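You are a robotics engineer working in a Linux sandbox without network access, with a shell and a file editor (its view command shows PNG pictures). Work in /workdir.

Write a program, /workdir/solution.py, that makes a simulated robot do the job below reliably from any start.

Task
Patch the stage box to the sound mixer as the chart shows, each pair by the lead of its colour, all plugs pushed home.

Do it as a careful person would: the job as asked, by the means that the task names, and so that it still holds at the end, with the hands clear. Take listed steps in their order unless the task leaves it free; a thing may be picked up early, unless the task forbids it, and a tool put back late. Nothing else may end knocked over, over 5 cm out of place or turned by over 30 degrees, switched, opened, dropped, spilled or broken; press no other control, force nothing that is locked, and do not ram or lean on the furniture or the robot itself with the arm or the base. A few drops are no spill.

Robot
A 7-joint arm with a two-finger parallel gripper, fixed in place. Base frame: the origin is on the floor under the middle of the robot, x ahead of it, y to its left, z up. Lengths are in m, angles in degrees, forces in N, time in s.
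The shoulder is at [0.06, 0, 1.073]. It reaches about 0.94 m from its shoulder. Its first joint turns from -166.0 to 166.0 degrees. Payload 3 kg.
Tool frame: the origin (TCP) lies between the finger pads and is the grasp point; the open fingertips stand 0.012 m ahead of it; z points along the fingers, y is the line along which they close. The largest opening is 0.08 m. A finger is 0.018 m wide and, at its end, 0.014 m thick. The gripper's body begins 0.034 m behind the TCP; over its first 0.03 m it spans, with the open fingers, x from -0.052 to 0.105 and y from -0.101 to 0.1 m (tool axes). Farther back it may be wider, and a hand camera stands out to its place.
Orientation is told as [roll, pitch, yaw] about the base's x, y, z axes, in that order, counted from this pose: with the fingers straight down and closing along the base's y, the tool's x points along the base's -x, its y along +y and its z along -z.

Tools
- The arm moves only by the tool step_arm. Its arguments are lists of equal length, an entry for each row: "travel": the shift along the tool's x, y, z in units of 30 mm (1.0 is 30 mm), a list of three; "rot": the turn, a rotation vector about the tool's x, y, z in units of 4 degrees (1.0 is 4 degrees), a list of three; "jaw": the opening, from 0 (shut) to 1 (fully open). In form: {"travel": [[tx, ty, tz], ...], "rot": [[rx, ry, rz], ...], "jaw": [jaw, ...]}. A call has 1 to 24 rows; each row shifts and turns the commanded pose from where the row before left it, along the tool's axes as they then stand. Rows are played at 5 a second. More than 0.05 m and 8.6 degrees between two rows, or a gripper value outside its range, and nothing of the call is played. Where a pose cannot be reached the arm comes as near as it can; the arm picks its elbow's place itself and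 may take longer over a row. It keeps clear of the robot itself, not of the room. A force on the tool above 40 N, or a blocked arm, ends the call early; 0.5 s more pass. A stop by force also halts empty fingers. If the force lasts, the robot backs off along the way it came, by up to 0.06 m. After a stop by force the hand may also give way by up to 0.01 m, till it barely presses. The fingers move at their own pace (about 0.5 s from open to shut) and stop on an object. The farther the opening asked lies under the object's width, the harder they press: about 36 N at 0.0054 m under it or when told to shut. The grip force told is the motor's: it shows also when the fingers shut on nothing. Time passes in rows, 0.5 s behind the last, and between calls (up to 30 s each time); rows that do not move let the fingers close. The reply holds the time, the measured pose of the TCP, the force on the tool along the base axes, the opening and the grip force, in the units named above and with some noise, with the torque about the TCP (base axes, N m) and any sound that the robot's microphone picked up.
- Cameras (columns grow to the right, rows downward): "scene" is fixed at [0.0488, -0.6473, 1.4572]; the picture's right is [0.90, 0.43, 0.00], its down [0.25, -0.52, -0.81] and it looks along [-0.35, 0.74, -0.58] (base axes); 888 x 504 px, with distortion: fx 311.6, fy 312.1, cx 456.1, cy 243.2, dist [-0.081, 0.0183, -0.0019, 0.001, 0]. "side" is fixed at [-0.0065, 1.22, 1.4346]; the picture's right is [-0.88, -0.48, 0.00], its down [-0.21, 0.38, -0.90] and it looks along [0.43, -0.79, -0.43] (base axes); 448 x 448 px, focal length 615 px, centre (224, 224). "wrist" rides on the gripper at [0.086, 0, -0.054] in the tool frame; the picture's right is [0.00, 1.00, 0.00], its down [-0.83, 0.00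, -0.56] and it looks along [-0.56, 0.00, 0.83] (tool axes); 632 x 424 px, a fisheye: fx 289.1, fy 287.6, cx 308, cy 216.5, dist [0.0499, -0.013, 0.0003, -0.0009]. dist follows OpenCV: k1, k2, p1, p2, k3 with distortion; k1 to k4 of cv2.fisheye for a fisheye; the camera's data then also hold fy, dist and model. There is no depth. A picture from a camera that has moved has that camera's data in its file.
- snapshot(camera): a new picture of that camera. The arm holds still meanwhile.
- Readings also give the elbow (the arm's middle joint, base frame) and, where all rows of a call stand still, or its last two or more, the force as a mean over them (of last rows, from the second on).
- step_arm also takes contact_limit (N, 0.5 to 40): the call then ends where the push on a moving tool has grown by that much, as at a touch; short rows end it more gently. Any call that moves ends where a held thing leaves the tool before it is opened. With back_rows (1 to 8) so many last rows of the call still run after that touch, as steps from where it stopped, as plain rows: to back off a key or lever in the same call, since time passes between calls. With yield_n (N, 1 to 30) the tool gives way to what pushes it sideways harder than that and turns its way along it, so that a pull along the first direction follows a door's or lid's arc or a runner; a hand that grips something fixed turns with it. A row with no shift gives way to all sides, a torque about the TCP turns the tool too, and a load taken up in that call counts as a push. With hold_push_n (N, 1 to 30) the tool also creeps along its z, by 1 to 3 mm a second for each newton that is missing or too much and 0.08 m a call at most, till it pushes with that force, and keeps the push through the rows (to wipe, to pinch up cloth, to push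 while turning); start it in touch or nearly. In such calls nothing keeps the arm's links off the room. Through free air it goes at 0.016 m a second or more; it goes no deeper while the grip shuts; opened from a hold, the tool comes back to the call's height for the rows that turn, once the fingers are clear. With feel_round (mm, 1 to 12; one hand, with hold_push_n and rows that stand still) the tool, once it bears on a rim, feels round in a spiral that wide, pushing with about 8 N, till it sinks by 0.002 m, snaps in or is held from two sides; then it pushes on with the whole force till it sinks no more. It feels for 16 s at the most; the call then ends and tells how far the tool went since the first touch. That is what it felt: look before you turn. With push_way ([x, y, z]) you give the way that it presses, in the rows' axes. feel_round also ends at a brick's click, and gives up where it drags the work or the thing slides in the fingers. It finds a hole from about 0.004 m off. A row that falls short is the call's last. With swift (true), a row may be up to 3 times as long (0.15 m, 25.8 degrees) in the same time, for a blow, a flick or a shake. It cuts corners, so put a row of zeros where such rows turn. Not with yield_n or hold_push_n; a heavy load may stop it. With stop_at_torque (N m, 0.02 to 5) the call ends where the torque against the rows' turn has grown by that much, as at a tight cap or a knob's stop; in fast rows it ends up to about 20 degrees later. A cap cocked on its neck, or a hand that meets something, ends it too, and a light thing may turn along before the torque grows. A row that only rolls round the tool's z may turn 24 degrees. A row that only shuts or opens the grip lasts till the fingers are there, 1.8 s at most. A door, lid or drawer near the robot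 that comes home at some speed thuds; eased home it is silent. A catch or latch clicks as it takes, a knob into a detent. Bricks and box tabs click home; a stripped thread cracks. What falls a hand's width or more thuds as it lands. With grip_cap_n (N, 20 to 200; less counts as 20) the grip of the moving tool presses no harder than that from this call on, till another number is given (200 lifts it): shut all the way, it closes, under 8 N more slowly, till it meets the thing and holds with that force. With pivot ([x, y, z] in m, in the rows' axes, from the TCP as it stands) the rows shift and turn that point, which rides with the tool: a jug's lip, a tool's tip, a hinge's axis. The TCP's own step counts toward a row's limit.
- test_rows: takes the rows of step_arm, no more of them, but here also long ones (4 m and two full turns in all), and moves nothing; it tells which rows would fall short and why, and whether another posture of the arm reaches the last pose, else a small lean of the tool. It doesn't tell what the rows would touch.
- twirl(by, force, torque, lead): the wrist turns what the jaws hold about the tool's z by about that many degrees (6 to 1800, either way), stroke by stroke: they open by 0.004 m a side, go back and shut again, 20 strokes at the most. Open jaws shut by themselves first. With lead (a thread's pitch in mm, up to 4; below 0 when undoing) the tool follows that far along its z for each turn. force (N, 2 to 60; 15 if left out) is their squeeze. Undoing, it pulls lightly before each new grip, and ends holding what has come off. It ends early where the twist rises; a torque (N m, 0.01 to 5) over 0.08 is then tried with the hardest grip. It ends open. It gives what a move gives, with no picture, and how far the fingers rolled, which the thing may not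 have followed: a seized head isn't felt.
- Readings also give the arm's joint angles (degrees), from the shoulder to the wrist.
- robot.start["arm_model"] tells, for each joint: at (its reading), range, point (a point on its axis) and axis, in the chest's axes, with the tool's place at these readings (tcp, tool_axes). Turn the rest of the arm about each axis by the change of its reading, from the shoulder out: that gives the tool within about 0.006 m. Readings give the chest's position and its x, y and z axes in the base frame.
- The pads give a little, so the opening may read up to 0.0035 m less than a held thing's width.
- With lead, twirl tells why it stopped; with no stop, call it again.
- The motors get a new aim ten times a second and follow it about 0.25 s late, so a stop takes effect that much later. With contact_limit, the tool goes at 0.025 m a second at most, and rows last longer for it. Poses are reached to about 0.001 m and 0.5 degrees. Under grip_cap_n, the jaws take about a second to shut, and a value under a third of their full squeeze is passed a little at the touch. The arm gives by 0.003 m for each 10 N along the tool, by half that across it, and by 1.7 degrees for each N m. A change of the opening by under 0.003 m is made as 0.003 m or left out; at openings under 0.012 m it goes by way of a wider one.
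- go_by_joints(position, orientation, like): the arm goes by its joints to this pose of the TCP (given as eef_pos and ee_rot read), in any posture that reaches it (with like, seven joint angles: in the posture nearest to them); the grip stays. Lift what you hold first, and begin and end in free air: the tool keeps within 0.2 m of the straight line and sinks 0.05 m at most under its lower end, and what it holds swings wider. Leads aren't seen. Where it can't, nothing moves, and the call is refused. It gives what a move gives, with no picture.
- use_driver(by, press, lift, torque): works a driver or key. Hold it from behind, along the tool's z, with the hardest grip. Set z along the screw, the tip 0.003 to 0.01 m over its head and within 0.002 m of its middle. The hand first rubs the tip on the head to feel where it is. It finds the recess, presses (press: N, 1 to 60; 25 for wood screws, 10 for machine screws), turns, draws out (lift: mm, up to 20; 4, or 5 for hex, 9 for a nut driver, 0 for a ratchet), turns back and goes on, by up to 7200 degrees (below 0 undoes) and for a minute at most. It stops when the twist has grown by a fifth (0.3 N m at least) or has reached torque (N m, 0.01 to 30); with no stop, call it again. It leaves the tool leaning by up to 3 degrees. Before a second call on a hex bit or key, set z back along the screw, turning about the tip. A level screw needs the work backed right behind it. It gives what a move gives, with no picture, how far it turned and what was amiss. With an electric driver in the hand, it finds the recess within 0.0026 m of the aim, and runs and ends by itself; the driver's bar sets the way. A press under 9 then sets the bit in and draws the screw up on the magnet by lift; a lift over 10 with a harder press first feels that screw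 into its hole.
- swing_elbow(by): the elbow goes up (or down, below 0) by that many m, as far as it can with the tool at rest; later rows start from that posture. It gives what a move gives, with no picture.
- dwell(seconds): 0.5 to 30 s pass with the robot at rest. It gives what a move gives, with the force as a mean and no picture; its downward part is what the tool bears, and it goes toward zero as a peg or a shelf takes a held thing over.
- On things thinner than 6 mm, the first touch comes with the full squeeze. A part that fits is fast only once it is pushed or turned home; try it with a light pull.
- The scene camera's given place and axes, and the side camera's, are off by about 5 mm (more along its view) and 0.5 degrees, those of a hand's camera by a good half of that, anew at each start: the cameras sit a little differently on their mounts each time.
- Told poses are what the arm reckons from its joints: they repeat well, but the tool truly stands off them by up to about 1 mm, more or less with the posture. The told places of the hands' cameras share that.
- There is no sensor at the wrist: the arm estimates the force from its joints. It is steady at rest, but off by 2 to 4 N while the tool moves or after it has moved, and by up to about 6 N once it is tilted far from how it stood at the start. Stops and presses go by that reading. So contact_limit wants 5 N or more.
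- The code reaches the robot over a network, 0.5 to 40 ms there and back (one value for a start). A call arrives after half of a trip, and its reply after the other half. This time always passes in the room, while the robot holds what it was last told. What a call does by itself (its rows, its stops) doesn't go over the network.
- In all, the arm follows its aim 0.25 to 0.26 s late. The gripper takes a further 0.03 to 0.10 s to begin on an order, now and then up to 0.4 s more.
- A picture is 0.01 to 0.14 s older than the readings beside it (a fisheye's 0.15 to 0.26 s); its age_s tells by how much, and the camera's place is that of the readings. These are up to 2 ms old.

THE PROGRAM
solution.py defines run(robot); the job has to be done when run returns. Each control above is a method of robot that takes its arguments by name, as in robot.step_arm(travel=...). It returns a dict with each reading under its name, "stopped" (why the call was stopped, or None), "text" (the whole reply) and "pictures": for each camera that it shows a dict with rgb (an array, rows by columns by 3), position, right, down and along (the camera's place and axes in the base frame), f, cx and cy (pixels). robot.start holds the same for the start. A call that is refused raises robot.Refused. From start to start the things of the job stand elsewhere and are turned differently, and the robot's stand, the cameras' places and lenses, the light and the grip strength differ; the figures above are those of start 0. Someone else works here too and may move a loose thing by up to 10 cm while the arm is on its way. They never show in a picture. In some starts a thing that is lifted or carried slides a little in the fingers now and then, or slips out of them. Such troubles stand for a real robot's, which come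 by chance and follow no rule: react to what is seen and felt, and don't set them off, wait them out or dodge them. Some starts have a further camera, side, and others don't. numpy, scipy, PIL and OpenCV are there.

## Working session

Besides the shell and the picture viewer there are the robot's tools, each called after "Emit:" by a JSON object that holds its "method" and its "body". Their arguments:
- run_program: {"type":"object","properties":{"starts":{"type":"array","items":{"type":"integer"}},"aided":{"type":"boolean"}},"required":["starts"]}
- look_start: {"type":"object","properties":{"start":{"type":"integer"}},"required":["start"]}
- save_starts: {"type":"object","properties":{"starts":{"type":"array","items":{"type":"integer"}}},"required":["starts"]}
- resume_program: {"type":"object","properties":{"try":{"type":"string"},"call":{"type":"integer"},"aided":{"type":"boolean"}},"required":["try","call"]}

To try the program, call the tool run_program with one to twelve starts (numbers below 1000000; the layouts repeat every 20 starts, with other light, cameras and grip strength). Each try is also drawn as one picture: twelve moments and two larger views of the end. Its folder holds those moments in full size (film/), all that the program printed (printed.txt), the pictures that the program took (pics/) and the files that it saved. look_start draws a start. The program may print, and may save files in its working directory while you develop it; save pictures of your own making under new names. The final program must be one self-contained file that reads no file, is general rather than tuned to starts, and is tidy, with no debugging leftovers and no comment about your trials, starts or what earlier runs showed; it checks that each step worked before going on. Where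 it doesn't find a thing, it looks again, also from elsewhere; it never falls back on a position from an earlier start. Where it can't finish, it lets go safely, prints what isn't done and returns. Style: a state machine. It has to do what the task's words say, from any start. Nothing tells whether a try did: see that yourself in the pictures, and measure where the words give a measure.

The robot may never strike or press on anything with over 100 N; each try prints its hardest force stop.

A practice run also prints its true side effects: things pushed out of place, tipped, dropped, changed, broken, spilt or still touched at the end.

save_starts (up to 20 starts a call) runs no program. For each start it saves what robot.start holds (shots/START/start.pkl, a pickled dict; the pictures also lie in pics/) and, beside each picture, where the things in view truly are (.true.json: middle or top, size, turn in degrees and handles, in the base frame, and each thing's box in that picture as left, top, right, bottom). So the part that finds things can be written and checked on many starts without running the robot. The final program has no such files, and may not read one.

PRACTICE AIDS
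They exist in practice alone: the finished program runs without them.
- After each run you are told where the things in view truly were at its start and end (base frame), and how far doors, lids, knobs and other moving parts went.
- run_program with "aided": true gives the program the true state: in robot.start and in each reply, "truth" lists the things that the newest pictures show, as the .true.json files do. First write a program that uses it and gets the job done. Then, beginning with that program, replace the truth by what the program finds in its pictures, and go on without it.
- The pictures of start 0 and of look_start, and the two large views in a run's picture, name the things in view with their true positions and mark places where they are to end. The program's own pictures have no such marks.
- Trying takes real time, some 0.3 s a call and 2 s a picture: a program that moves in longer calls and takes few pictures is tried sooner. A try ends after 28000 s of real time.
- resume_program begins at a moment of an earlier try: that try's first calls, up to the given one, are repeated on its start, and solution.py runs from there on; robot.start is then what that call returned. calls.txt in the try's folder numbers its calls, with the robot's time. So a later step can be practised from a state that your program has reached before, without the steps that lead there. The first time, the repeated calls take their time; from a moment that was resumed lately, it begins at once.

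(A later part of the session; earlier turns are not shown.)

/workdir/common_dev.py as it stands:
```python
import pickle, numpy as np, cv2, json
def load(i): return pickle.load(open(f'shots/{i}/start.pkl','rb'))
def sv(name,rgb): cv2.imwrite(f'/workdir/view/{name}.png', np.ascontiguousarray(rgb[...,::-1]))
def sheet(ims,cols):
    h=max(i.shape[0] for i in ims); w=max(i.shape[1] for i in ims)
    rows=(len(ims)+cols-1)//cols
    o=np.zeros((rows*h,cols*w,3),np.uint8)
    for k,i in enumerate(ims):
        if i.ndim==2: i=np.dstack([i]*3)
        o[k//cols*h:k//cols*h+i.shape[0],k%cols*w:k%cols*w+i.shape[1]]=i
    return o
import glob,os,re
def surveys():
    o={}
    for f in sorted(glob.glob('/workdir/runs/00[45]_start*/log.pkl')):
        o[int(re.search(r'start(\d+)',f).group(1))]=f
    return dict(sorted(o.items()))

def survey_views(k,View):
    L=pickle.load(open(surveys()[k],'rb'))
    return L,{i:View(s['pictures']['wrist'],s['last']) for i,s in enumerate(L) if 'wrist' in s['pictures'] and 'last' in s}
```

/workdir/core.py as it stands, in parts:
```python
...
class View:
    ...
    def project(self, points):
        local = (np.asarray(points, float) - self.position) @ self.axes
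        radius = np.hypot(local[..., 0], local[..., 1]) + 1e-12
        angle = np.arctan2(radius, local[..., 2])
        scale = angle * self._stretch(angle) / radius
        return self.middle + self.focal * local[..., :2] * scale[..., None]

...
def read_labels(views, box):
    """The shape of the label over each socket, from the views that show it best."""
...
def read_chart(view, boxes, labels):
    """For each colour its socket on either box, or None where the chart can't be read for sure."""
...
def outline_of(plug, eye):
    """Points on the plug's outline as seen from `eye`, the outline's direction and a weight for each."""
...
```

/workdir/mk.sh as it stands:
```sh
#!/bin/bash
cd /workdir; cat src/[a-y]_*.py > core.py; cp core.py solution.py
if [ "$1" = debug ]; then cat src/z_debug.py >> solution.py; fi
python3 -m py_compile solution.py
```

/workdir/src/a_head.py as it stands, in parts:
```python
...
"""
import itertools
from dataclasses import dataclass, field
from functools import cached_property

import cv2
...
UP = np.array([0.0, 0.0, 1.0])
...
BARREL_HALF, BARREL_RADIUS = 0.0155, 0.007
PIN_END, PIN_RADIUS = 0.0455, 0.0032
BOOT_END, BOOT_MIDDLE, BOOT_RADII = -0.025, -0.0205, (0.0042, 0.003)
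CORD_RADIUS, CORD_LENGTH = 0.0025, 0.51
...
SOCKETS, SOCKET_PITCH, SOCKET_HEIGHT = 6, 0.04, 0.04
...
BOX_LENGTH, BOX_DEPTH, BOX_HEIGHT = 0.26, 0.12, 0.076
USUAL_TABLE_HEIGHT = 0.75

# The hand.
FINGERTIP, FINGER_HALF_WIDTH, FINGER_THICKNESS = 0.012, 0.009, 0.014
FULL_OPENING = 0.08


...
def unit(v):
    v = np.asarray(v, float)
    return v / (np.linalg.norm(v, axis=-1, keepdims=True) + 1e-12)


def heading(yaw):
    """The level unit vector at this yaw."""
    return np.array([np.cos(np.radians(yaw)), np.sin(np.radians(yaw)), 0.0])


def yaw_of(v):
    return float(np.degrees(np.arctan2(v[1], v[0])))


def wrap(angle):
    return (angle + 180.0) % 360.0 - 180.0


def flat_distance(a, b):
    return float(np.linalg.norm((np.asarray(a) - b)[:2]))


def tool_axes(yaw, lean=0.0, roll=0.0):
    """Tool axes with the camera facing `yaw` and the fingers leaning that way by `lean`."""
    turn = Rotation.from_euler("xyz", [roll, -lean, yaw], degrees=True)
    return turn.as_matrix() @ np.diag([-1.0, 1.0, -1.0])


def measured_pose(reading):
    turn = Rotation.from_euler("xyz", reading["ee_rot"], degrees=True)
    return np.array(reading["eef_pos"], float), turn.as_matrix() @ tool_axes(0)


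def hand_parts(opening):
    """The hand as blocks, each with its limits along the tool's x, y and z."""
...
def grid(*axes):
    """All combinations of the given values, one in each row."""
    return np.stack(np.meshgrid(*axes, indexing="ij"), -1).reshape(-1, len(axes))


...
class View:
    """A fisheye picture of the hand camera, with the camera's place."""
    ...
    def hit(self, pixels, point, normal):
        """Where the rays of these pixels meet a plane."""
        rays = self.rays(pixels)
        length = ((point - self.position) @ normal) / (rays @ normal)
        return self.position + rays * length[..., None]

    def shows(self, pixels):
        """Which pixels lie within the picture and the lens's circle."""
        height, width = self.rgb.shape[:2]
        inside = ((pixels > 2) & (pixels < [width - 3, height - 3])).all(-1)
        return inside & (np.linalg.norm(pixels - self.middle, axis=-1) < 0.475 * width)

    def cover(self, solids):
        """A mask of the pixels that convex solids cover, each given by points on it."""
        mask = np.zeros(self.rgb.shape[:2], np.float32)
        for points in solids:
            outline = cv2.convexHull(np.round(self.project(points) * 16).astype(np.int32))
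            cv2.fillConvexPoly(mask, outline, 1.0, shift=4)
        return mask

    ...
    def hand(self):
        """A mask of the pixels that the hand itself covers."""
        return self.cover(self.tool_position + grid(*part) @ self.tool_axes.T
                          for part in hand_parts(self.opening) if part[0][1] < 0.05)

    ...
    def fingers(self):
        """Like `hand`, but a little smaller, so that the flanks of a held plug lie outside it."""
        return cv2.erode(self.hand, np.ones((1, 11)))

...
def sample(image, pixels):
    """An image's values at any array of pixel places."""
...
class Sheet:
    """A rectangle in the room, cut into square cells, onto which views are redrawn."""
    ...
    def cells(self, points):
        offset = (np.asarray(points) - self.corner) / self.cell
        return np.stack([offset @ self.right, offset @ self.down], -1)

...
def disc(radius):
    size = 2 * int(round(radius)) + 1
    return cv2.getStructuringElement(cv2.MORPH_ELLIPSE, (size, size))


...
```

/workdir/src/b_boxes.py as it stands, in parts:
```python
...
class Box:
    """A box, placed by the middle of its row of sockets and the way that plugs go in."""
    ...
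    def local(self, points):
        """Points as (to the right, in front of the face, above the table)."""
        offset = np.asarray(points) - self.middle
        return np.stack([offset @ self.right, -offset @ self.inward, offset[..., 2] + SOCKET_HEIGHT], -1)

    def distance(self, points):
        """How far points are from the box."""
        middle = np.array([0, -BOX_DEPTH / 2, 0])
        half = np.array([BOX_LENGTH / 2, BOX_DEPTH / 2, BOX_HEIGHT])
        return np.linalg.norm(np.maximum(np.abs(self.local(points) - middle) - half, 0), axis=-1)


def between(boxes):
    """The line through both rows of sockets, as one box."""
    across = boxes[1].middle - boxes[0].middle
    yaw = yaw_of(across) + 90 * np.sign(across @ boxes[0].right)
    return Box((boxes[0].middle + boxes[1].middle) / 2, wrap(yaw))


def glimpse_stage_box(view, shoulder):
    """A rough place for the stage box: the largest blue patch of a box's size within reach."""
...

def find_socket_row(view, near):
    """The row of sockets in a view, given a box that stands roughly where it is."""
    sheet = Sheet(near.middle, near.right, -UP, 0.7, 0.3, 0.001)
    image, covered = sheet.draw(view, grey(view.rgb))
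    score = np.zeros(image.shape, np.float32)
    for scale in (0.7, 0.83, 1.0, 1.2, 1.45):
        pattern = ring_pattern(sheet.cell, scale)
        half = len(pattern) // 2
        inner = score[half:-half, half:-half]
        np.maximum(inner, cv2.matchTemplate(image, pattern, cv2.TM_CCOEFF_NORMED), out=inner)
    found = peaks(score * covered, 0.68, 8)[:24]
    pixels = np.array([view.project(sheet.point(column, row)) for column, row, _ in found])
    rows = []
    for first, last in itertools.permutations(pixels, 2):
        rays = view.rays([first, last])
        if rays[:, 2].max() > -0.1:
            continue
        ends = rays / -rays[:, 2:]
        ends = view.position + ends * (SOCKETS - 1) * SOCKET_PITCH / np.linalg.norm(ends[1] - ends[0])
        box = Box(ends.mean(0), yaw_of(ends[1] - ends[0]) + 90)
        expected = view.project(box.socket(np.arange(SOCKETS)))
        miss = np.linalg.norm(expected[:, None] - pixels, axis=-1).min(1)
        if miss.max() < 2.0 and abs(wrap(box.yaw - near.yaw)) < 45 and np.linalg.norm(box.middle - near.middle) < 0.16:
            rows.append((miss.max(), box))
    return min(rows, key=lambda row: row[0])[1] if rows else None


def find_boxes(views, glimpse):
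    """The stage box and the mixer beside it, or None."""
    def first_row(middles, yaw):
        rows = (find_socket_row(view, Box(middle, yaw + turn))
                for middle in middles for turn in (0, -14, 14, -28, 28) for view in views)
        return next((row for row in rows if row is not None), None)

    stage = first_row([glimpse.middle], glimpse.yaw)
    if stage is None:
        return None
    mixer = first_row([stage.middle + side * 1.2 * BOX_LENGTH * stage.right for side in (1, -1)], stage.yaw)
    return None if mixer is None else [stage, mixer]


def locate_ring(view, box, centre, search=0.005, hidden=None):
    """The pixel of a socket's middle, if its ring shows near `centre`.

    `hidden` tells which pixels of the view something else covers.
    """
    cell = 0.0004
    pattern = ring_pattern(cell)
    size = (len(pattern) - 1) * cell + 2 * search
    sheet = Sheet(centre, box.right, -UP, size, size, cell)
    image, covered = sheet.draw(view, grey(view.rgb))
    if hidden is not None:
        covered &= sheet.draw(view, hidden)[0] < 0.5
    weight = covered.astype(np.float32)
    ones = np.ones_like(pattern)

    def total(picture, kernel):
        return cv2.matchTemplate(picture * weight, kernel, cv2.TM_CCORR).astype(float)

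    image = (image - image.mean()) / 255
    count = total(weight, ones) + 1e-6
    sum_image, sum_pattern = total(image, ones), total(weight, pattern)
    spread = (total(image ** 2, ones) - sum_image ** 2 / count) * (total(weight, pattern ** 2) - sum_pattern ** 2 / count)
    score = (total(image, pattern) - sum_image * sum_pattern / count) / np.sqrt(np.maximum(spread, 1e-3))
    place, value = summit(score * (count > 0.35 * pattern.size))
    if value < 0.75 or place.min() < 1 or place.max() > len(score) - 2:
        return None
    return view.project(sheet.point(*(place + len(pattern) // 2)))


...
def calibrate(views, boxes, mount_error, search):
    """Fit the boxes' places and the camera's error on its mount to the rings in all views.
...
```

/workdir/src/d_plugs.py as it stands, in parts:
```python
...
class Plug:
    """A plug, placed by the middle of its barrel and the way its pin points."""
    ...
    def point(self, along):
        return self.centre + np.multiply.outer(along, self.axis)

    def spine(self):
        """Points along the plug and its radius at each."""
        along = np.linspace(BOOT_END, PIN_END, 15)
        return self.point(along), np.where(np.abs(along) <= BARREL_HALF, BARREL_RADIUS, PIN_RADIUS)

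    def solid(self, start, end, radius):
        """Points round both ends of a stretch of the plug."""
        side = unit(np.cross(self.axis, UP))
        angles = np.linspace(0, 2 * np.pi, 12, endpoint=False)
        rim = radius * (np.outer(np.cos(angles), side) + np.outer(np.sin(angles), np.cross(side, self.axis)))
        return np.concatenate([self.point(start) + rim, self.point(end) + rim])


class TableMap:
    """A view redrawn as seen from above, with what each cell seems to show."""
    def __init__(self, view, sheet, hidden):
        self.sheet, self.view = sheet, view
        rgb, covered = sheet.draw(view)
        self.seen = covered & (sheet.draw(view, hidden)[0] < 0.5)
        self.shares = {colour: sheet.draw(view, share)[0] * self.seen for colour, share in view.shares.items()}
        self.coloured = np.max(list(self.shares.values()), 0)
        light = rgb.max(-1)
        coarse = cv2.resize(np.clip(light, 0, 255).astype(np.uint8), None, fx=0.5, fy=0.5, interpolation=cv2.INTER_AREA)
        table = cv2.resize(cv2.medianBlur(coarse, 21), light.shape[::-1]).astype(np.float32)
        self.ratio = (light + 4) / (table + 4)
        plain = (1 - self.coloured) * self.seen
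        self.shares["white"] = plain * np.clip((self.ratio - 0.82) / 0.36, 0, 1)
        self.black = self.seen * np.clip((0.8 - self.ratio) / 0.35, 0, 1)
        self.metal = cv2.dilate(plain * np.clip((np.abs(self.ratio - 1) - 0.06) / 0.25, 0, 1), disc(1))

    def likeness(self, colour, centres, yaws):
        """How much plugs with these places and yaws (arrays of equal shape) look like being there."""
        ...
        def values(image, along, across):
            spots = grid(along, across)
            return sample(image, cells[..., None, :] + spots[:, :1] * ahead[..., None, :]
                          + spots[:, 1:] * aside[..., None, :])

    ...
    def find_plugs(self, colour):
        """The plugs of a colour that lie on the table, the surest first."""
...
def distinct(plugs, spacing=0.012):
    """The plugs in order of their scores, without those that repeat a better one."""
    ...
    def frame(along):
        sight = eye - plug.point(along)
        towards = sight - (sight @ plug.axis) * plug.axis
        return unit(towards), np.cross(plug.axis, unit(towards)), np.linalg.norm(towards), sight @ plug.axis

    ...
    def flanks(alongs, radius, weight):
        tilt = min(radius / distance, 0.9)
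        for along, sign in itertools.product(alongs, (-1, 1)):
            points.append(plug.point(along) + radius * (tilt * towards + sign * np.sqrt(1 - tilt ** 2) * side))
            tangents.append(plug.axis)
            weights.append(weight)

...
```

```bash
cd /workdir && cat > src/e_arm.py <<'E'
# --------------------------------------------------------------------------
# The arm
# --------------------------------------------------------------------------

@dataclass
class Pose:
    """A place of the TCP, with the hand's yaw and lean as in `tool_axes`."""
    position: np.ndarray
    yaw: float
    lean: float = 0.0

    @property
    def axes(self):
        return tool_axes(self.yaw, self.lean)

    def shifted(self, offset):
        return Pose(self.position + offset, self.yaw, self.lean)

    def at_height(self, z):
        return self.shifted((z - self.position[2]) * UP)


class Arm:
    """Straight moves, the grip and the hand camera."""

    def __init__(self, robot):
        self.robot, self.reading = robot, robot.start
        chest = np.array(robot.start["chest axes"]).T
        self.shoulder = robot.start["chest position"] + chest @ robot.start["arm_model"]["point"][1]
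        self.asked_opening = FULL_OPENING
        self.mount_error = np.zeros(6)
        self.heard = ""

    @property
    def position(self):
        return measured_pose(self.reading)[0]

    @property
    def axes(self):
        return measured_pose(self.reading)[1]

    @property
    def pose(self):
        _, pitch, yaw = self.reading["ee_rot"]
        return Pose(self.position, yaw, -pitch)

    @property
    def opening(self):
        return self.reading["opening"]

    def unwound(self, position, yaw):
        """The yaw as the last joint has to reach it, counted from the arm's own direction."""
        return (yaw - yaw_of(position - self.shoulder) + 135) % 360 - 135

    def stretch(self, pose):
        """How far the wrist is from the shoulder in a pose."""
        along = pose.axes[:, 2]
        offset = pose.position - WRIST_TO_TCP * along - self.shoulder
        sideways = np.linalg.norm(offset - (offset @ along) * along)
        return float(np.hypot(sideways - WRIST_OFFSET, offset @ along))

    def reaches(self, pose, margin=0.0):
        return (self.stretch(pose) <= LONGEST_STRETCH - margin
                and YAW_RANGE[0] <= self.unwound(pose.position, pose.yaw) <= YAW_RANGE[1])

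    def within_reach(self, pose):
        """The pose, drawn toward the shoulder as far as needed."""
        while self.stretch(pose) > LONGEST_STRETCH - 0.01:
            pose = pose.shifted(0.005 * unit((self.shoulder - pose.position) * [1, 1, 0]))
        return pose

    def play(self, travel, rot, **options):
        """Play rows given in m and degrees.  Tells why they were stopped, or None."""
        jaw = min(self.asked_opening / FULL_OPENING, 1.0)
        for first in range(0, len(travel), 24):
            rows = slice(first, first + 24)
            self.reading = self.robot.step_arm(travel=(np.array(travel[rows]) / 0.03).tolist(),
                                               rot=(np.array(rot[rows]) / 4).tolist(),
                                               jaw=[jaw] * len(travel[rows]), **options)
            self.heard += str(self.reading.get("heard") or "")
            if self.reading["stopped"]:
                return self.reading["stopped"]
        return None

    def move(self, *poses, step=0.035, turn=7.0, **options):
        """Go through the poses in straight lines.  Tells why it was stopped, or None."""
        def angles(position, roll, lean, yaw):
            return np.array([yaw_of(position - self.shoulder) + self.unwound(position, yaw), lean, roll])

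        position, axes = measured_pose(self.reading)
        roll, pitch, yaw = self.reading["ee_rot"]
        start = angles(position, roll, -pitch, yaw)
        travel, rot = [], []
        for pose in poses:
            end, way = angles(pose.position, 0.0, pose.lean, pose.yaw), pose.position - position
            count = int(max(np.linalg.norm(way) / step, np.linalg.norm(end - start) / turn)) + 1
            for k in range(1, count + 1):
                following = tool_axes(*(start + (end - start) * k / count))
                travel.append(axes.T @ way / count)
                rot.append(Rotation.from_matrix(axes.T @ following).as_rotvec(degrees=True))
                axes = following
            travel.append(np.zeros(3))
            rot.append(np.zeros(3))
            position, start = pose.position, end
        return self.play(travel, rot, **options)

    def shift(self, offset, step=0.002, **options):
        """Shift the commanded pose, keeping any push that it has."""
        count = int(np.linalg.norm(offset) / step) + 1
        return self.play([self.axes.T @ offset / count] * count, [np.zeros(3)] * count, **options)

    def wait(self, rows=1, **options):
        return self.play([np.zeros(3)] * rows, [np.zeros(3)] * rows, **options)

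    def grip(self, opening, **options):
        self.asked_opening = opening
        self.wait(3, **options)

    def look(self):
        picture = self.robot.snapshot(camera="wrist")["pictures"]["wrist"]
        return View(picture, self.reading, self.mount_error)


E
cat > src/f_room.py <<'E'
# --------------------------------------------------------------------------
# Room for the hand
# --------------------------------------------------------------------------

@dataclass
class Grasp:
    """A way to take a plug: by the flanks of its barrel, or pinched by its ends."""
    plug: Plug
    pose: Pose
    opening: float
    room: float


@lru_cache(maxsize=None)
def hand_points(opening):
    """Points all over the underside of the hand, in the tool frame."""
    parts = [grid(*(np.linspace(low, high, int(abs(high - low) / 0.009) + 2) for low, high in part[:2]), [max(part[2])])
             for part in hand_parts(opening)]
    return np.concatenate(parts)


class Table:
    """What is known of the things on the table, and where that leaves room for the hand."""

    def __init__(self, arm, boxes):
        self.arm, self.boxes = arm, boxes
        self.front = between(boxes)
        self.height = boxes[0].middle[2] - SOCKET_HEIGHT
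        self.sockets = {}      # (colour, box number): socket number
        self.seated = set()    # those of these ends that are plugged in
        self.loose = {}        # end: the plug that is to go there
        self.maps = []

    def socket(self, end):
        return self.boxes[end[1]].socket(self.sockets[end])

    def seated_plug(self, end):
        inward = self.boxes[end[1]].inward
        return Plug(end[0], self.socket(end) - BARREL_HALF * inward, inward)

    def hidden(self, view):
        """A mask of the pixels where the hand, a box or a seated plug hides the table."""
        edges = np.linspace(-BOX_LENGTH / 2, BOX_LENGTH / 2, 11)
        solids = [box.middle + grid(stretch, [0, BOX_DEPTH], [-SOCKET_HEIGHT, BOX_HEIGHT - SOCKET_HEIGHT])
                  @ [box.right, box.inward, UP] for box in self.boxes for stretch in zip(edges, edges[1:])]
        solids += [self.seated_plug(end).solid(BOOT_END, BARREL_HALF, BARREL_RADIUS + 0.001) for end in self.seated]
        return np.maximum(view.hand, view.cover(solids))

    def map(self, view, centre, width, depth):
        centre = np.array([centre[0], centre[1], self.height + BARREL_RADIUS])
        return TableMap(view, Sheet(centre, self.front.right, -self.front.inward, width, depth, 0.001), self.hidden(view))

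    def clearance(self, pose, opening, others, seated, cord=0.0):
        """The least gap between the hand and the things that it must not touch.

        `cord` is how much of each seated plug's cord counts as one of them.
        """
        points = pose.position + hand_points(round(opening, 3)) @ pose.axes.T
        body = points[(points - pose.position) @ pose.axes[:, 2] < -0.02]
        gaps = [min(box.distance(points).min() for box in self.boxes) - 0.003,
                body[:, 2].min() - self.height - 2 * BARREL_RADIUS]
        spines = [plug.spine() for plug in others if flat_distance(plug.centre, pose.position) < 0.1]
        for end in seated:
            along = np.arange(BARREL_HALF, BOOT_END - cord, -0.005)
            spines.append((self.seated_plug(end).point(along), np.where(along > -BARREL_HALF, 0.009, 0.006)))
        for centres, radii in spines:
            offsets = points[:, None] - centres
            offsets[..., 2] = np.maximum(offsets[..., 2], 0)
            gaps.append((np.linalg.norm(offsets, axis=-1) - radii).min())
        return float(min(gaps))

    def lean_for(self, end):
        """The least lean at which the arm can push a plug into this socket with some stretch to spare."""
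        box = self.boxes[end[1]]
        for lean in range(4, 16):
            if self.arm.reaches(Pose(self.socket(end) + 0.01 * UP, box.yaw, lean), 0.008):
                break
        return lean

    def others(self, plug):
        return [other for other in self.loose.values()
                if other.colour != plug.colour or flat_distance(other.centre, plug.centre) > 0.03]

    def side_grasp(self, plug, end, seated, cord=0.0, others=None):
        """The best grasp by the flanks, or None."""
        others = self.others(plug) if others is None else others
        side = unit(np.cross(UP, plug.axis))
        lean = self.lean_for(end) + plug.slope
        best = None
        for opening, aside, along in itertools.product((0.028, 0.024, 0.02), (0, -1, 1), (-0.002, -0.005, 0.001)):
            grip = plug.point(along) + aside * (opening / 2 - 0.0095) * side
            pose = Pose(grip + (FINGERTIP - DEEP_GRIP) * UP, plug.yaw, lean)
            if not self.arm.reaches(pose) or not self.arm.reaches(pose.shifted(HOVER * UP)):
                continue
            room = self.clearance(pose, opening, others, seated, cord)
            if best is None or room > best.room + 0.0005:
                best = Grasp(plug, pose, opening, room)
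            if room > 0.002 or room < -0.012:
                break
        return best if best is not None and best.room > 0 else None

    def pinch(self, plug, seated, cord=0.0):
        """The best grasp by the ends of the barrel, or None."""
        best = None
        facing = 90 if heading(plug.yaw + 90) @ self.front.inward > 0 else -90
        ways = [(facing, lean) for lean in (0, 10, 18, 24)] + [(-facing, lean) for lean in (0, -10, -20, -30)]
        for aside, (turn, lean) in itertools.product((0, -0.003, 0.003), ways):
            axes = tool_axes(plug.yaw + turn, lean)
            position = plug.centre - (FINGERTIP + PINCH_RISE) * axes[:, 2] + aside * axes[:, 0]
            pose = Pose(position + 0.016 * abs(plug.axis[2]) * UP, plug.yaw + turn, lean)
            if not self.arm.reaches(pose) or not self.arm.reaches(pose.shifted(HOVER * UP)):
                continue
            room = self.clearance(pose, PINCH_OPENING, self.others(plug), seated, cord)
            if best is None or room > best.room + 0.001:
                best = Grasp(plug, pose, PINCH_OPENING, room)
            if room > 0.002:
                break
        return best if best is not None and best.room > -0.001 else None

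    def clutter(self, points):
        """How surely something lies at these points of the table, by the latest scan."""
        nearest = min(self.maps, key=lambda table_map: flat_distance(table_map.view.position, points.mean(0)))
        return sample(nearest.clutter, nearest.sheet.cells(points))

    def shut_in_by(self, end):
        """The ends whose plugs could no longer be taken once this end is plugged in."""
        def free(other, seated):
            plug = self.loose[other]
            return self.side_grasp(plug, other, seated, 0.03) or self.pinch(plug, seated, 0.03)

        near = [other for other, plug in self.loose.items()
                if other != end and flat_distance(plug.centre, self.socket(end)) < 0.2]
        return [other for other in near if not free(other, [end]) and free(other, [])]

    def free_place(self, end, plug, spread, held):
        """Where to lay a plug so that it can be taken by its flanks: (the plug there, the hand's pose), or None.

        `spread` is the part of the table that is known to bear plugs, in the front's axes.
        `held` gives the hand's pose for a plug's place.
        """
        partner = (end[0], 1 - end[1])
        if partner in self.seated:
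            anchor = self.seated_plug(partner).point(-0.11)
            longest = CORD_LENGTH - 0.12
        else:
            anchor = self.loose[partner].centre if partner in self.loose else plug.point(-CORD_LENGTH)
            longest = CORD_LENGTH + 0.02
        others = self.others(plug)
        places = []
        for across, out in grid(np.arange(spread[0], spread[1], 0.015), np.arange(0.1, spread[2], 0.006)):
            centre = self.front.middle + across * self.front.right - out * self.front.inward
            centre[2] = self.height + BARREL_RADIUS
            yaw = yaw_of(centre - anchor)
            swing = wrap(plug.yaw - yaw_of(plug.centre - anchor))
            laid = Plug(plug.colour, centre, heading(yaw + 0.5 * np.clip(swing, -60, 60)))
            under = self.clutter(laid.point(np.linspace(-0.025, 0.045, 15))).mean()
            beside = self.clutter(centre + grid([-0.008, 0, 0.008], np.linspace(-0.016, 0.016, 11))
                                  @ [laid.axis, np.cross(UP, laid.axis)]).mean()
            gap = min([np.linalg.norm(laid.spine()[0][:, None] - other.spine()[0], axis=-1).min() for other in others
                       if flat_distance(other.centre, centre) < 0.12] + [0.04])
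            from_boxes = min(box.distance(centre) for box in self.boxes)
            places.append((flat_distance(centre, plug.centre) + 0.15 * under + 0.1 * beside + 4 * (0.04 - gap)
                           + 3 * max(0.165 - from_boxes, 0) + 3 * max(flat_distance(centre, anchor) - longest, 0), laid))
        for _, laid in sorted(places, key=lambda place: place[0])[:150]:
            pose = held(laid)
            turned = [Plug(laid.colour, laid.centre, heading(laid.yaw + turn)) for turn in (0, -15, 15)]
            if (self.arm.reaches(pose) and self.clearance(pose, PINCH_OPENING, others, self.seated) > 0.002
                    and all(self.side_grasp(each, end, self.seated, 0.0, others) for each in turned)):
                return laid, pose
        return None


E
python3 - <<'E'
s=open('/workdir/src/a_head.py').read()
s=s.replace("from functools import cached_property\n","from functools import cached_property, lru_cache\n").replace("import dataclass, field","import dataclass")
s=s.replace("import itertools\n","import itertools\nfrom collections import Counter\n")
s=s.replace('''# The hand.
FINGERTIP, FINGER_HALF_WIDTH, FINGER_THICKNESS = 0.012, 0.009, 0.014
FULL_OPENING = 0.08
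''','''# The arm and the hand.
WRIST_TO_TCP, WRIST_OFFSET, LONGEST_STRETCH = 0.207, 0.088, 0.708
YAW_RANGE = (-108, 198)
FINGERTIP, FULL_OPENING = 0.012, 0.08

# How the hand works.
DEEP_GRIP = 0.0048                          # the fingertips' depth under a plug's axis
PINCH_RISE, PINCH_OPENING = 0.004, 0.044    # their height over it, and their gap, for a pinch
HOVER, CARRY_HEIGHT, TRAVEL_HEIGHT = 0.045, 0.1, 0.135
''')
open('/workdir/src/a_head.py','w').write(s)
s=open('/workdir/src/d_plugs.py').read()
s=s.replace('''0.25, 0, 1), disc(1))
''','''0.25, 0, 1), disc(1))
        self.clutter = np.maximum(self.coloured, np.clip((np.abs(self.ratio - 1) - 0.08) / 0.08, 0, 1) * self.seen)
''')
open('/workdir/src/d_plugs.py','w').write(s)
E
cat > src/g_job.py <<'E'
# --------------------------------------------------------------------------
# The job, as a state machine: each state does one step and returns the next
# --------------------------------------------------------------------------

class Job:
    def __init__(self, robot):
        self.arm = Arm(robot)
        self.table = None
        self.views = []           # of the boxes, while they are surveyed
        self.glimpse = None
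        self.spread = None        # where the plugs lay at first, and so where there is table
        self.end = None           # the end that is being worked on: (colour, box number)
        self.grasp = None
        self.held = None          # the plug in the fingers, in the tool frame
        self.tries = Counter()
        self.finished = False

    def run(self):
        state = self.look_round
        while state is not None:
            try:
                state = state()
            except self.arm.robot.Refused as refusal:
                print("The robot refused a call:", refusal)
                state = self.wind_up if self.spent("refusals", 3) else self.let_go

    def spent(self, what, limit):
        """Count one more try at something, and tell whether that is one too many."""
        self.tries[what] += 1
        return self.tries[what] > limit

    # ---- moves that several states use

    def travel(self, pose, opening=None):
        """Take the empty hand to a pose, over everything that is on the table."""
        floor = (self.table.height if self.table else USUAL_TABLE_HEIGHT) + TRAVEL_HEIGHT
        if self.arm.position[2] < floor - 0.005:
            self.arm.move(self.arm.within_reach(self.arm.pose.at_height(floor)), step=0.025)
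        if opening is not None:
            self.arm.asked_opening = opening
        if pose.position[2] >= floor:
            return self.arm.move(pose, step=0.045, turn=8)
        return (self.arm.move(self.arm.within_reach(pose.at_height(floor)), step=0.045, turn=8)
                or self.arm.move(pose, step=0.025))

    def look_from(self, box, across, out, height, turn=0.0, lean=0.0):
        """A view from a place given in a box's own axes."""
        position = box.middle + across * box.right - out * box.inward + (height - SOCKET_HEIGHT) * UP
        self.travel(self.arm.within_reach(Pose(position, box.yaw + turn, lean)), FULL_OPENING)
        self.arm.wait()
        return self.arm.look()

    def in_room(self, plug, view=None):
        """A plug given in the tool frame, in the base frame."""
        return Plug(plug.colour, self.arm.position + self.arm.axes @ plug.centre, self.arm.axes @ plug.axis, plug.score)

    def in_hand(self, plug):
        """A plug given in the base frame, in the tool frame."""
        return Plug(plug.colour, (plug.centre - self.arm.position) @ self.arm.axes, plug.axis @ self.arm.axes, plug.score)

    def holding_barrel(self):
        return abs(self.arm.opening - 0.0125) < 0.0025

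    # ---- states: the boxes and the chart

    def look_round(self):
        """Look for the blue stage box, turning farther aside each time."""
        turns = (0, -45, 45, -90, 90, -20, 20, -135, 135)
        if self.spent("looks round", len(turns)):
            return self.wind_up
        ahead = yaw_of(np.array(self.arm.robot.start["eef_pos"]) - self.arm.shoulder)
        yaw = float(np.clip(ahead + turns[self.tries["looks round"] - 1], -150, 150))
        position = self.arm.shoulder + 0.5 * heading(yaw)
        for _ in range(2):
            self.arm.move(Pose(np.array([*position[:2], USUAL_TABLE_HEIGHT + 0.33]), yaw, 5), step=0.045, turn=8)
            self.glimpse = glimpse_stage_box(self.arm.look(), self.arm.shoulder)
            if self.glimpse is None:
                return self.look_round
            yaw = yaw_of(self.glimpse.middle - self.arm.shoulder)
            position = self.arm.shoulder + heading(yaw) * np.clip(
                flat_distance(self.glimpse.middle, self.arm.shoulder) - 0.15, 0.35, 0.62)
        return self.survey_boxes

    def survey_boxes(self):
        """Measure both rows of sockets, and with them the camera's error on its mount."""
        self.views = [self.look_from(self.glimpse, 0, 0.1, 0.19, lean=30)]
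        stage = find_row(self.views[0], self.glimpse)
        if stage is None:
            return self.look_round
        for side in (1, -1):
            guess = Box(stage.middle + side * 1.2 * BOX_LENGTH * stage.right, stage.yaw)
            self.views.append(self.look_from(guess, 0, 0.1, 0.17, lean=30))
            mixer = find_row(self.views[-1], guess)
            if mixer is not None:
                break
        else:
            return self.look_round
        for box in (mixer, stage):
            for side in (1, -1):
                self.views.append(self.look_from(box, 0.03 * side, 0.06, 0.13, turn=32 * side, lean=20))
        boxes = [stage, mixer]
        for search in (0.009, 0.005, 0.003):
            boxes, self.arm.mount_error, miss = calibrate(self.views, boxes, self.arm.mount_error, search)
        if miss > 0.7:
            self.arm.mount_error = np.zeros(6)
            return self.look_round
        known, self.table = self.table, Table(self.arm, boxes)
        if known is None or not known.sockets:
            return self.study_chart
        self.table.sockets, self.table.seated = known.sockets, known.seated
        return self.scan

    def study_chart(self):
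        """Read the chart against the labels on the boxes, from one place after another."""
        labels = [read_labels(self.views, box) for box in self.table.boxes]
        places = [(0, 0.0, 0.24, 0, 48), (0.06, -0.02, 0.27, 0, 44), (-0.06, -0.02, 0.27, 0, 44),
                  (0, 0.04, 0.22, 0, 52), (0.15, 0.0, 0.25, 0, 48), (-0.15, 0.0, 0.25, 0, 48)]
        for place in places:
            chart = read_chart(self.look_from(self.table.front, *place), self.table.boxes, labels)
            if chart is not None:
                self.table.sockets = {(colour, box): pair[box] for colour, pair in chart.items() for box in (0, 1)}
                return self.scan
        return self.look_round

    # ---- states: which plug is next

    def pending(self):
        """The ends that are still to be plugged in, from the gap between the boxes outward."""
        table = self.table
        ends = [end for end in table.sockets if end not in table.seated and self.tries[end] < 9]
        return sorted(ends, key=lambda end: (self.tries[end] // 3,
                                             round(flat_distance(table.socket(end), table.front.middle) / 0.02), end[1]))

    def scan(self):
        """Find the loose plugs, with more views as long as the next one is missing."""
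        table = self.table
        if not self.pending():
            return self.inspect
        near = np.sign(table.front.local(self.arm.position)[0]) or 1.0
        places = [(0.2 * near, 0.1, 0), (-0.2 * near, 0.1, 0), (0, 0.1, 0), (0.36 * near, 0.06, 0),
                  (-0.36 * near, 0.06, 0), (-0.16, 0.14, 70), (0.16, 0.14, -70)]
        table.maps, sightings = [], []
        for across, out, turn in places:
            view = self.look_from(table.front, across, out, 0.2, turn, -15)
            middle = table.front.middle + across * table.front.right - 0.14 * table.front.inward
            table.maps.append(table.map(view, middle, 0.56, 0.42))
            for plug in (plug for colour in COLOURS for plug in table.maps[-1].find_plugs(colour)):
                plug.score *= 1 - 0.5 * max(flat_distance(plug.centre, view.position) - 0.1, 0)
                sightings.append(plug)
            self.assign(sightings, 0.62)
            if len(table.maps) >= 2 and self.pending()[0] in table.loose:
                break
        else:
            self.assign(sightings, 0.4)
        if self.spread is None and table.loose:
            across, out, _ = table.front.local([plug.centre for plug in table.loose.values()]).T
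            self.spread = (across.min(), across.max(), out.max() + 0.003)
        return self.choose

    def assign(self, sightings, least_score):
        """Pair the plugs that were seen with the ends that still need one."""
        table = self.table
        table.loose = {}
        for colour in COLOURS:
            ends = [(colour, box) for box in (0, 1) if (colour, box) not in table.seated]
            plugs = distinct(plug for plug in sightings if plug.colour == colour and plug.score > least_score)
            ways = np.array([[flat_distance(plug.centre, table.socket(end)) ** 2 for end in ends]
                             for plug in plugs[:len(ends)]])
            if ways.size:
                table.loose.update((ends[e], plugs[p]) for p, e in zip(*linear_sum_assignment(ways)))

    def choose(self):
        """Settle on a plug, and on whether it can go straight to its socket or must be moved first."""
        table = self.table
        for end in self.pending():
            if end not in table.loose:
                continue
            for other in table.shut_in_by(end):
                self.grasp = table.pinch(table.loose[other], table.seated)
                if self.grasp is not None and not self.spent(("clearing", other), 3):
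                    self.end = other
                    return self.move_aside
            self.end, plug = end, table.loose[end]
            side_grasp, pinch = table.side_grasp(plug, end, table.seated), table.pinch(plug, table.seated)
            if side_grasp is not None and (pinch is None or self.tries[end] % 3 != 2):
                self.grasp = side_grasp
                return self.pick_up
            if pinch is not None:
                self.grasp = pinch
                return self.move_aside
        return self.wind_up if self.spent("idle scans", 3) else self.scan

    # ---- states: taking a plug

    def close_up(self):
        """Hover over the chosen plug and measure it: (the plug, a map of its surroundings), or None."""
        guess = self.grasp.plug
        if self.travel(self.grasp.pose.shifted(HOVER * UP), self.grasp.opening):
            return None
        view = self.arm.look()
        near = self.table.map(view, guess.centre, 0.2, 0.2)
        plugs = [plug for plug in near.find_plugs(guess.colour)
                 if plug.score > 0.35 and flat_distance(plug.centre, guess.centre) < 0.025 and plug.axis @ guess.axis > 0.8]
        if not plugs:
            return None
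        plug = fit_plug(plugs[0], [view], np.array([0.004, 0.003, 0.003, 6.0, 4.0]))
        plug.centre[2] = max(plug.centre[2], self.table.height + BARREL_RADIUS)
        return plug, near

    def descend(self, pose):
        """Lower the open fingers, gently at the last.  Tells whether they got there."""
        self.arm.move(pose.shifted(0.02 * UP), step=0.015)
        stopped = self.arm.move(pose, step=0.0025, contact_limit=9)
        return not stopped or self.arm.position[2] - pose.position[2] < 0.002

    def pick_up(self):
        """Take the plug by its flanks, lift it and see how it sits in the fingers."""
        table, arm = self.table, self.arm
        self.tries[self.end] += 1
        found = self.close_up()
        grasp = found and table.side_grasp(found[0], self.end, table.seated)
        if not grasp:
            return self.scan
        plug, near = found
        pose = grasp.pose
        reach = np.arange(0.0105, grasp.opening / 2 + 0.016, 0.001)
        swept = pose.position + grid(np.linspace(-0.01, 0.01, 9), [*-reach, *reach]) @ [plug.axis, pose.axes[:, 1]]
        if (sample(near.clutter, near.sheet.cells(swept)) > 0.6).mean() > 0.02:
            pose = pose.at_height(max(pose.position[2], table.height + FINGERTIP + 2 * CORD_RADIUS - 0.0003))
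        arm.asked_opening = grasp.opening
        if not self.descend(pose):
            return self.let_go
        centre = (plug.centre - arm.position) @ arm.axes * [1, 0, 1]
        self.held = Plug(plug.colour, centre, unit(plug.axis @ arm.axes * [1, 0, 1]))
        arm.grip(0.0, grip_cap_n=200)
        if not self.holding_barrel():
            return self.let_go
        if arm.move(arm.within_reach(pose.at_height(table.height + CARRY_HEIGHT)), step=0.015):
            return self.put_back
        return self.carry if self.measure_held(arm.look()) else self.put_back

    def measure_held(self, view):
        """Fit the plug in the fingers anew.  Tells whether it is there and sits well enough to be plugged in."""
        if not self.holding_barrel():
            return False
        guess = self.in_room(self.held)
        plug = fit_plug(guess, [view], np.array([0.002, 0.0007, 0.001, 1.0, 2.0]))
        self.held = self.in_hand(plug)
        return plug.score > 0.4

    def move_aside(self):
        """Pinch the plug by the ends of its barrel and lay it where it can be taken by its flanks."""
        table, arm = self.table, self.arm
        self.tries[self.end] += 1
        found = self.close_up()
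        grasp = found and table.pinch(found[0], table.seated)
        if not grasp:
            return self.scan
        plug = grasp.plug

        def held(laid):
            turn = laid.yaw - plug.yaw
            offset = Rotation.from_euler("z", turn, degrees=True).apply(grasp.pose.position - plug.centre)
            return Pose(laid.centre + offset, grasp.pose.yaw + turn, grasp.pose.lean)

        place = table.free_place(self.end, plug, self.spread, held)
        if place is None:
            return self.scan
        if not self.descend(grasp.pose):
            return self.let_go
        arm.grip(0.0, grip_cap_n=20)
        if not 0.026 < arm.opening < 0.034:
            return self.let_go
        high = table.height + 0.06
        if not arm.move(grasp.pose.at_height(high), place[1].at_height(high), place[1].shifted(0.015 * UP),
                        step=0.012, turn=4):
            arm.move(place[1].shifted(0.001 * UP), step=0.003, contact_limit=7)
        return self.let_go

    # ---- states: plugging in

    def entry_pose(self, socket, gap):
        """The hand's pose with the held plug in line with a socket and its tip `gap` before it."""
        axis, box = self.held.axis, self.table.boxes[self.end[1]]
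        pose = Pose(socket - gap * box.inward, box.yaw - np.degrees(np.arcsin(axis[1])),
                    np.degrees(np.arctan2(axis[2], -axis[0])))
        return pose.shifted(-pose.axes @ self.held.point(PIN_END))

    def carry(self):
        """Bring the plug before its socket."""
        pose = self.entry_pose(self.table.socket(self.end), 0.027)
        if (self.arm.move(pose.at_height(self.table.height + CARRY_HEIGHT), step=0.02, turn=6)
                or self.arm.move(pose, step=0.012)):
            return self.put_back
        return self.aim

    def aim(self):
        """Measure the pin and the socket's ring in one picture, and put the tip before the hole."""
        arm, box = self.arm, self.table.boxes[self.end[1]]
        view = arm.look()
        if not self.measure_held(view):
            return self.put_back
        plug, socket = self.in_room(self.held), self.table.socket(self.end)
        hidden = np.maximum(view.fingers, view.cover([plug.solid(BOOT_END, BARREL_HALF, BARREL_RADIUS),
                                                      plug.solid(BARREL_HALF, PIN_END, PIN_RADIUS)]))
        pixel = locate_ring(view, box, socket, 0.005, hidden)
        self.hole = socket if pixel is None else view.hit(pixel, socket, box.inward)
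        arm.move(self.entry_pose(self.hole, 0.008), step=0.008)
        arm.move(self.entry_pose(self.hole, 0.003))
        return self.insert

    def depth(self):
        """How far the held plug's tip is in its socket."""
        return (self.in_room(self.held).point(PIN_END) - self.hole) @ self.table.boxes[self.end[1]].inward

    def insert(self):
        """Enter the hole gently, feeling for it if need be, and push the plug home."""
        arm, inward = self.arm, self.table.boxes[self.end[1]].inward
        arm.heard = ""
        arm.shift((0.01 - self.depth()) * inward, step=0.001, contact_limit=10)
        if self.depth() < 0.005:
            arm.wait(3, hold_push_n=12, feel_round=4, push_way=(inward @ arm.axes).tolist())
        if self.depth() < 0.005:
            arm.shift(-0.03 * inward, step=0.005)
            return self.put_back if self.spent(("aims", self.end, self.tries[self.end]), 1) else self.aim
        arm.shift((PIN_LENGTH - 0.004 - self.depth()) * inward, step=0.003, contact_limit=30)
        arm.shift((PIN_LENGTH + 0.004 - self.depth()) * inward, step=0.001, contact_limit=30)
        return self.release

    def release(self):
        """Open the fingers, rise and see whether the plug is home."""
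        arm = self.arm
        arm.grip(0.024)
        arm.move(arm.within_reach(arm.pose.shifted(0.055 * UP - 0.005 * heading(arm.pose.yaw))), step=0.015)
        self.held = None
        plug = fit_plug(self.table.seated_plug(self.end), [arm.look()], np.array([0.005, 0.001, 0.001, 1.0, 1.0]))
        self.table.seated.add(self.end)
        self.last_fit = plug
        return self.scan

    def inspect(self):
        self.finished = len(self.table.seated) == len(self.table.sockets)
        return self.wind_up

    # ---- states: when a step has failed, and the end

    def put_back(self):
        """Lay a held plug on the table."""
        arm = self.arm
        if arm.opening > 0.004 and self.held is not None:
            pose = self.grasp.pose
            if not arm.move(arm.pose.at_height(self.table.height + CARRY_HEIGHT),
                            pose.at_height(self.table.height + CARRY_HEIGHT), pose.shifted(0.02 * UP), step=0.02):
                arm.move(pose.shifted(0.003 * UP), step=0.003, contact_limit=7)
        return self.let_go

    def let_go(self):
        """Open the fingers a little and draw them up."""
        arm = self.arm
        arm.grip(max(arm.opening + 0.012, 0.026) if arm.asked_opening == 0 else arm.asked_opening)
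        arm.move(arm.within_reach(arm.pose.shifted(0.04 * UP)), step=0.012)
        self.held = None
        return self.scan if self.table is not None and self.table.sockets else self.look_round

    def wind_up(self):
        """Take the hand clear, and tell what isn't done."""
        if self.table is not None:
            front = self.table.front
            self.travel(Pose(front.middle - 0.16 * front.inward + 0.22 * UP, front.yaw), FULL_OPENING)
        if self.table is None or not self.table.sockets:
            print("Not done: no lead is plugged in, as the boxes or the chart could not be made out.")
        elif self.finished:
            print("All leads are plugged in as the chart shows.")
        else:
            for colour, box in sorted(set(self.table.sockets) - self.table.seated):
                print(f"Not done: the {colour} lead is not home in the {('stage box', 'mixer')[box]}.")
        return None


def run(robot):
    Job(robot).run()
E
python3 - <<'E'
s=open('/workdir/src/b_boxes.py').read()
old=s[s.index('def find_boxes'):s.index('def locate_ring')]
s=s.replace(old,'''def find_row(view, near):
    """As `match_row`, but bearing a wrong guess at the box's yaw."""
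    rows = (match_row(view, Box(near.middle, near.yaw + turn)) for turn in (0, -14, 14, -28, 28))
    return next((row for row in rows if row is not None), None)


''').replace("def find_socket_row","def match_row")
open('/workdir/src/b_boxes.py','w').write(s)
s=open('/workdir/src/a_head.py').read()
s=s.replace("PIN_END, PIN_RADIUS = 0.0455, 0.0032\n","PIN_LENGTH, PIN_END, PIN_RADIUS = 0.03, 0.0455, 0.0032\n")
open('/workdir/src/a_head.py','w').write(s)
E
cat > src/z_debug.py <<'E'


# ---------------- debug only ----------------
import pickle, time, traceback
np.set_printoptions(precision=4, suppress=True, linewidth=200)
LOG = []; LINES = []
STOP_AFTER = None
def say(*a): LINES.append(" ".join(str(x) for x in a))
def mm(v): return np.round(np.asarray(v) * 1000, 1).tolist()
_look = Arm.look
def look(self):
    v = _look(self); LOG.append(dict(reading={k: x for k, x in self.reading.items() if k not in ('pictures', 'text','truth')}, mount=self.mount_error.copy(), state=CUR[0], end=CUR[1], truth=TRUTH[0]))
    say(f"  pic {len(LOG)}"); return v
Arm.look = look
CUR = [None, None]; TRUTH = [None]; NCALL = [0]
_play = Arm.play
def play(self, travel, rot, **o):
    r = _play(self, travel, rot, **o); x = self.reading
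    F = np.array(x['wrist_force'])
    if r or o or x.get('heard') or np.linalg.norm(F) > 8 or 'short' in x['text']:
        say(f"  call{NCALL[0]} t{x['t']:.0f} {o} F{x['wrist_force']} op{x['opening']} rot{x['ee_rot']} heard={x.get('heard')} stop={r}", 'SHORT' if 'short' in x['text'] else '')
    return r
Arm.play = play
_fit = fit_plug
def fit_plug(g, views, slack):
    p = _fit(g, views, slack); side = unit(np.cross(UP, g.axis)); d = p.centre - g.centre
    say(f"  fit {p.colour} d{mm([d @ g.axis, d @ side, d[2]])} yaw{wrap(p.yaw - g.yaw):.1f} slope{p.slope:.1f} z{p.centre[2]:.4f} s{p.score:.2f}")
    LOG[-1].setdefault('fits', []).append((g.__dict__.copy(), p.__dict__.copy(), slack)); return p
_depth = Job.depth
def depth(self):
    d = _depth(self); say(f"  depth {d * 1000:.1f}"); return d
Job.depth = depth
class Rob:
    def __init__(s, r): s.r = r; s.start = r.start; s.Refused = r.Refused
    def __getattr__(s, n):
        f = getattr(s.r, n)
        def g(**k):
            x = f(**k); NCALL[0] += 1
            if n == 'snapshot': TRUTH[0] = x.get('truth')
            return x
        return g
def run(robot):
    job = Job(Rob(robot)); t0 = time.process_time(); short = []
    def wrap_state(name):
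        f = getattr(Job, name)
        def g(self):
            CUR[:] = name, self.end
            say(f"{name} {self.end if name not in ('scan', 'choose') else ''} call{NCALL[0]} t{self.arm.reading['t']:.0f}")
            n = f(self); T = self.table
            if name == 'survey_boxes' and T: say('  ', T.boxes, mm(self.arm.mount_error[:3]), np.degrees(self.arm.mount_error[3:]))
            if name == 'study_chart': say('  ', T.sockets)
            if name == 'scan':
                say('  ', ' '.join(f"{e[0][0]}{e[1]}:{p.score:.2f}({T.front.local(p.centre)[0]*1000:.0f},{T.front.local(p.centre)[1]*1000:.0f},{wrap(p.yaw-T.front.yaw):.0f})" for e, p in T.loose.items()))
            if name == 'aim' and self.held: say('  held', mm(self.held.centre), self.held.axis, 'hole', mm(self.hole - T.socket(self.end)) if hasattr(self, 'hole') else '')
            if T and LOG: LOG[-1]['table'] = dict(boxes=[(b.middle, b.yaw) for b in T.boxes], sockets=dict(T.sockets), seated=set(T.seated), loose={e: p.__dict__.copy() for e, p in T.loose.items()})
            if name in ('pick_up', 'move_aside', 'put_back', 'reseat') : short.append(f"{name[:2]}{self.end[0][0]}{self.end[1]}" + ('' if n.__name__ == 'carry' or name != 'pick_up' else '!'))
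            if name == STOP_AFTER: return self.wind_up
            return n
        g.__name__ = name
        setattr(Job, name, g)
    for name in STATES: 
        if hasattr(Job, name): wrap_state(name)
    try: job.run()
    except Exception: say(traceback.format_exc()); print(traceback.format_exc()[-600:])
    print(' '.join(short), f"| pics {len(LOG)} calls {NCALL[0]} cpu {time.process_time() - t0:.0f}")
    pickle.dump(LOG, open('log.pkl', 'wb')); open('trace.txt', 'w').write("\n".join(LINES))
STATES = "look_round survey_boxes study_chart scan choose pick_up move_aside carry aim insert release reseat inspect put_back let_go wind_up".split()
E
./mk.sh debug
```

```text
(no output)
```

Emit:
{"method": "run_program", "body": {"starts": [3], "aided": true}}

```text
start 3: the program ran to its end; ended at 93 s after 74 calls; force stops 0; side effects: none; picture: runs/007_start3/film.png
truly, at the start (base frame, m): red lead middle [0.422, 0.549, 0.743]; red plug middle [0.224, 0.761, 0.747], turned -137.0 degrees; red plug middle [0.621, 0.339, 0.747], turned 44.0 degrees; yellow lead middle [0.416, 0.385, 0.743]; yellow plug middle [0.204, 0.583, 0.747], turned -135.0 degrees; yellow plug middle [0.628, 0.188, 0.747], turned 51.0 degrees; green lead middle [0.459, 0.566, 0.743]; green plug middle [0.258, 0.775, 0.747], turned -137.0 degrees; green plug middle [0.661, 0.358, 0.747], turned 45.0 degrees; blue lead middle [0.475, 0.431, 0.744]; blue plug middle [0.255, 0.62, 0.747], turned 44.0 degrees; blue plug middle [0.689, 0.236, 0.747], turned -132.0 degrees; white lead middle [0.539, 0.449, 0.743]; white plug middle [0.339, 0.659, 0.747], turned 53.0 degrees; white plug middle [0.74, 0.24, 0.747], turned 56.0 degrees; orange lead middle [0.387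, 0.49, 0.743]
truly, at the end (base frame, m): red lead middle [0.422, 0.549, 0.743]; red plug middle [0.224, 0.761, 0.747], turned -137.0 degrees; red plug middle [0.621, 0.339, 0.747], turned 44.0 degrees; yellow lead middle [0.416, 0.385, 0.743]; yellow plug middle [0.204, 0.583, 0.747], turned -135.0 degrees; yellow plug middle [0.628, 0.188, 0.747], turned 51.0 degrees; green lead middle [0.459, 0.566, 0.743]; green plug middle [0.258, 0.775, 0.747], turned -137.0 degrees; green plug middle [0.661, 0.358, 0.747], turned 45.0 degrees; blue lead middle [0.475, 0.431, 0.744]; blue plug middle [0.255, 0.62, 0.747], turned 44.0 degrees; blue plug middle [0.689, 0.236, 0.747], turned -132.0 degrees; white lead middle [0.539, 0.449, 0.743]; white plug middle [0.339, 0.659, 0.747], turned 53.0 degrees; white plug middle [0.74, 0.24, 0.747], turned 56.0 degrees; orange lead middle [0.387, 0.49, 0.743]
Not done: no lead is plugged in, as the boxes or the chart could not be made out.
 | pics 29 calls 74 cpu 3
```

```bash
cd /workdir && head -30 runs/007_start3/trace.txt; ls runs/007_start3/pics | head -8; cat >> common_dev.py <<'E'
def run_views(run,View):
    from PIL import Image
    d=glob.glob(f'/workdir/runs/{run}*')[0]
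    L=pickle.load(open(d+'/log.pkl','rb')); fs=sorted(f for f in glob.glob(d+'/pics/*_wrist.png') if not f.endswith('000_wrist.png'))
    class Lazy:
        def __len__(s): return len(L)
        def __getitem__(s,i):   # 1-based, as in trace.txt
            f=fs[i-1]; p=json.load(open(f[:-4]+'.json')); p['rgb']=np.array(Image.open(f).convert('RGB'))
            return View(p,L[i-1]['reading'],L[i-1]['mount'])
    return [None]+L,Lazy()
E
cat runs/007_start3/pics/001_wrist.json | head -c 600; cat > show.py <<'E'
from common_dev import *
from core import *
import sys
L,V=run_views(sys.argv[1],View)
ims=[]
for i in map(int,sys.argv[2:]):
    v=V[i]; im=v.rgb.copy()
    for g,p,_ in L[i].get('fits',[]):
        for q in v.project(outline_of(Plug(**p),v.position)[0]): cv2.circle(im,(int(q[0]*16),int(q[1]*16)),8,(255,0,255),-1,shift=4)
    cv2.putText(im,f"{i} {L[i]['state']} {L[i]['end']}",(4,14),0,0.5,(255,0,255)); ims.append(im)
sv('a',sheet(ims,2 if len(ims)<5 else 3))
E
python3 show.py 007 1 2 3 4
```

```text
look_round None call0 t0
  pic 1
  pic 2
survey_boxes None call4 t4
  pic 3
  pic 4
  pic 5
look_round None call13 t14
  pic 6
  pic 7
survey_boxes None call17 t22
  pic 8
  pic 9
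  pic 10
look_round None call26 t33
  pic 11
look_round None call28 t36
  pic 12
look_round None call30 t41
  call31 t44 {} F[-0.5, -0.6, 0.1] op0.0801 rot[-0.5, -4.8, 38.5] heard=None stop=None SHORT
  pic 13
look_round None call32 t44
  pic 14
  pic 15
survey_boxes None call36 t49
  pic 16
  pic 17
  pic 18
look_round None call45 t60
  pic 19
000_scene.json
000_scene.png
000_side.json
000_side.png
000_wrist.json
000_wrist.png
002_wrist.json
002_wrist.pngcat: runs/007_start3/pics/001_wrist.json: No such file or directory
```

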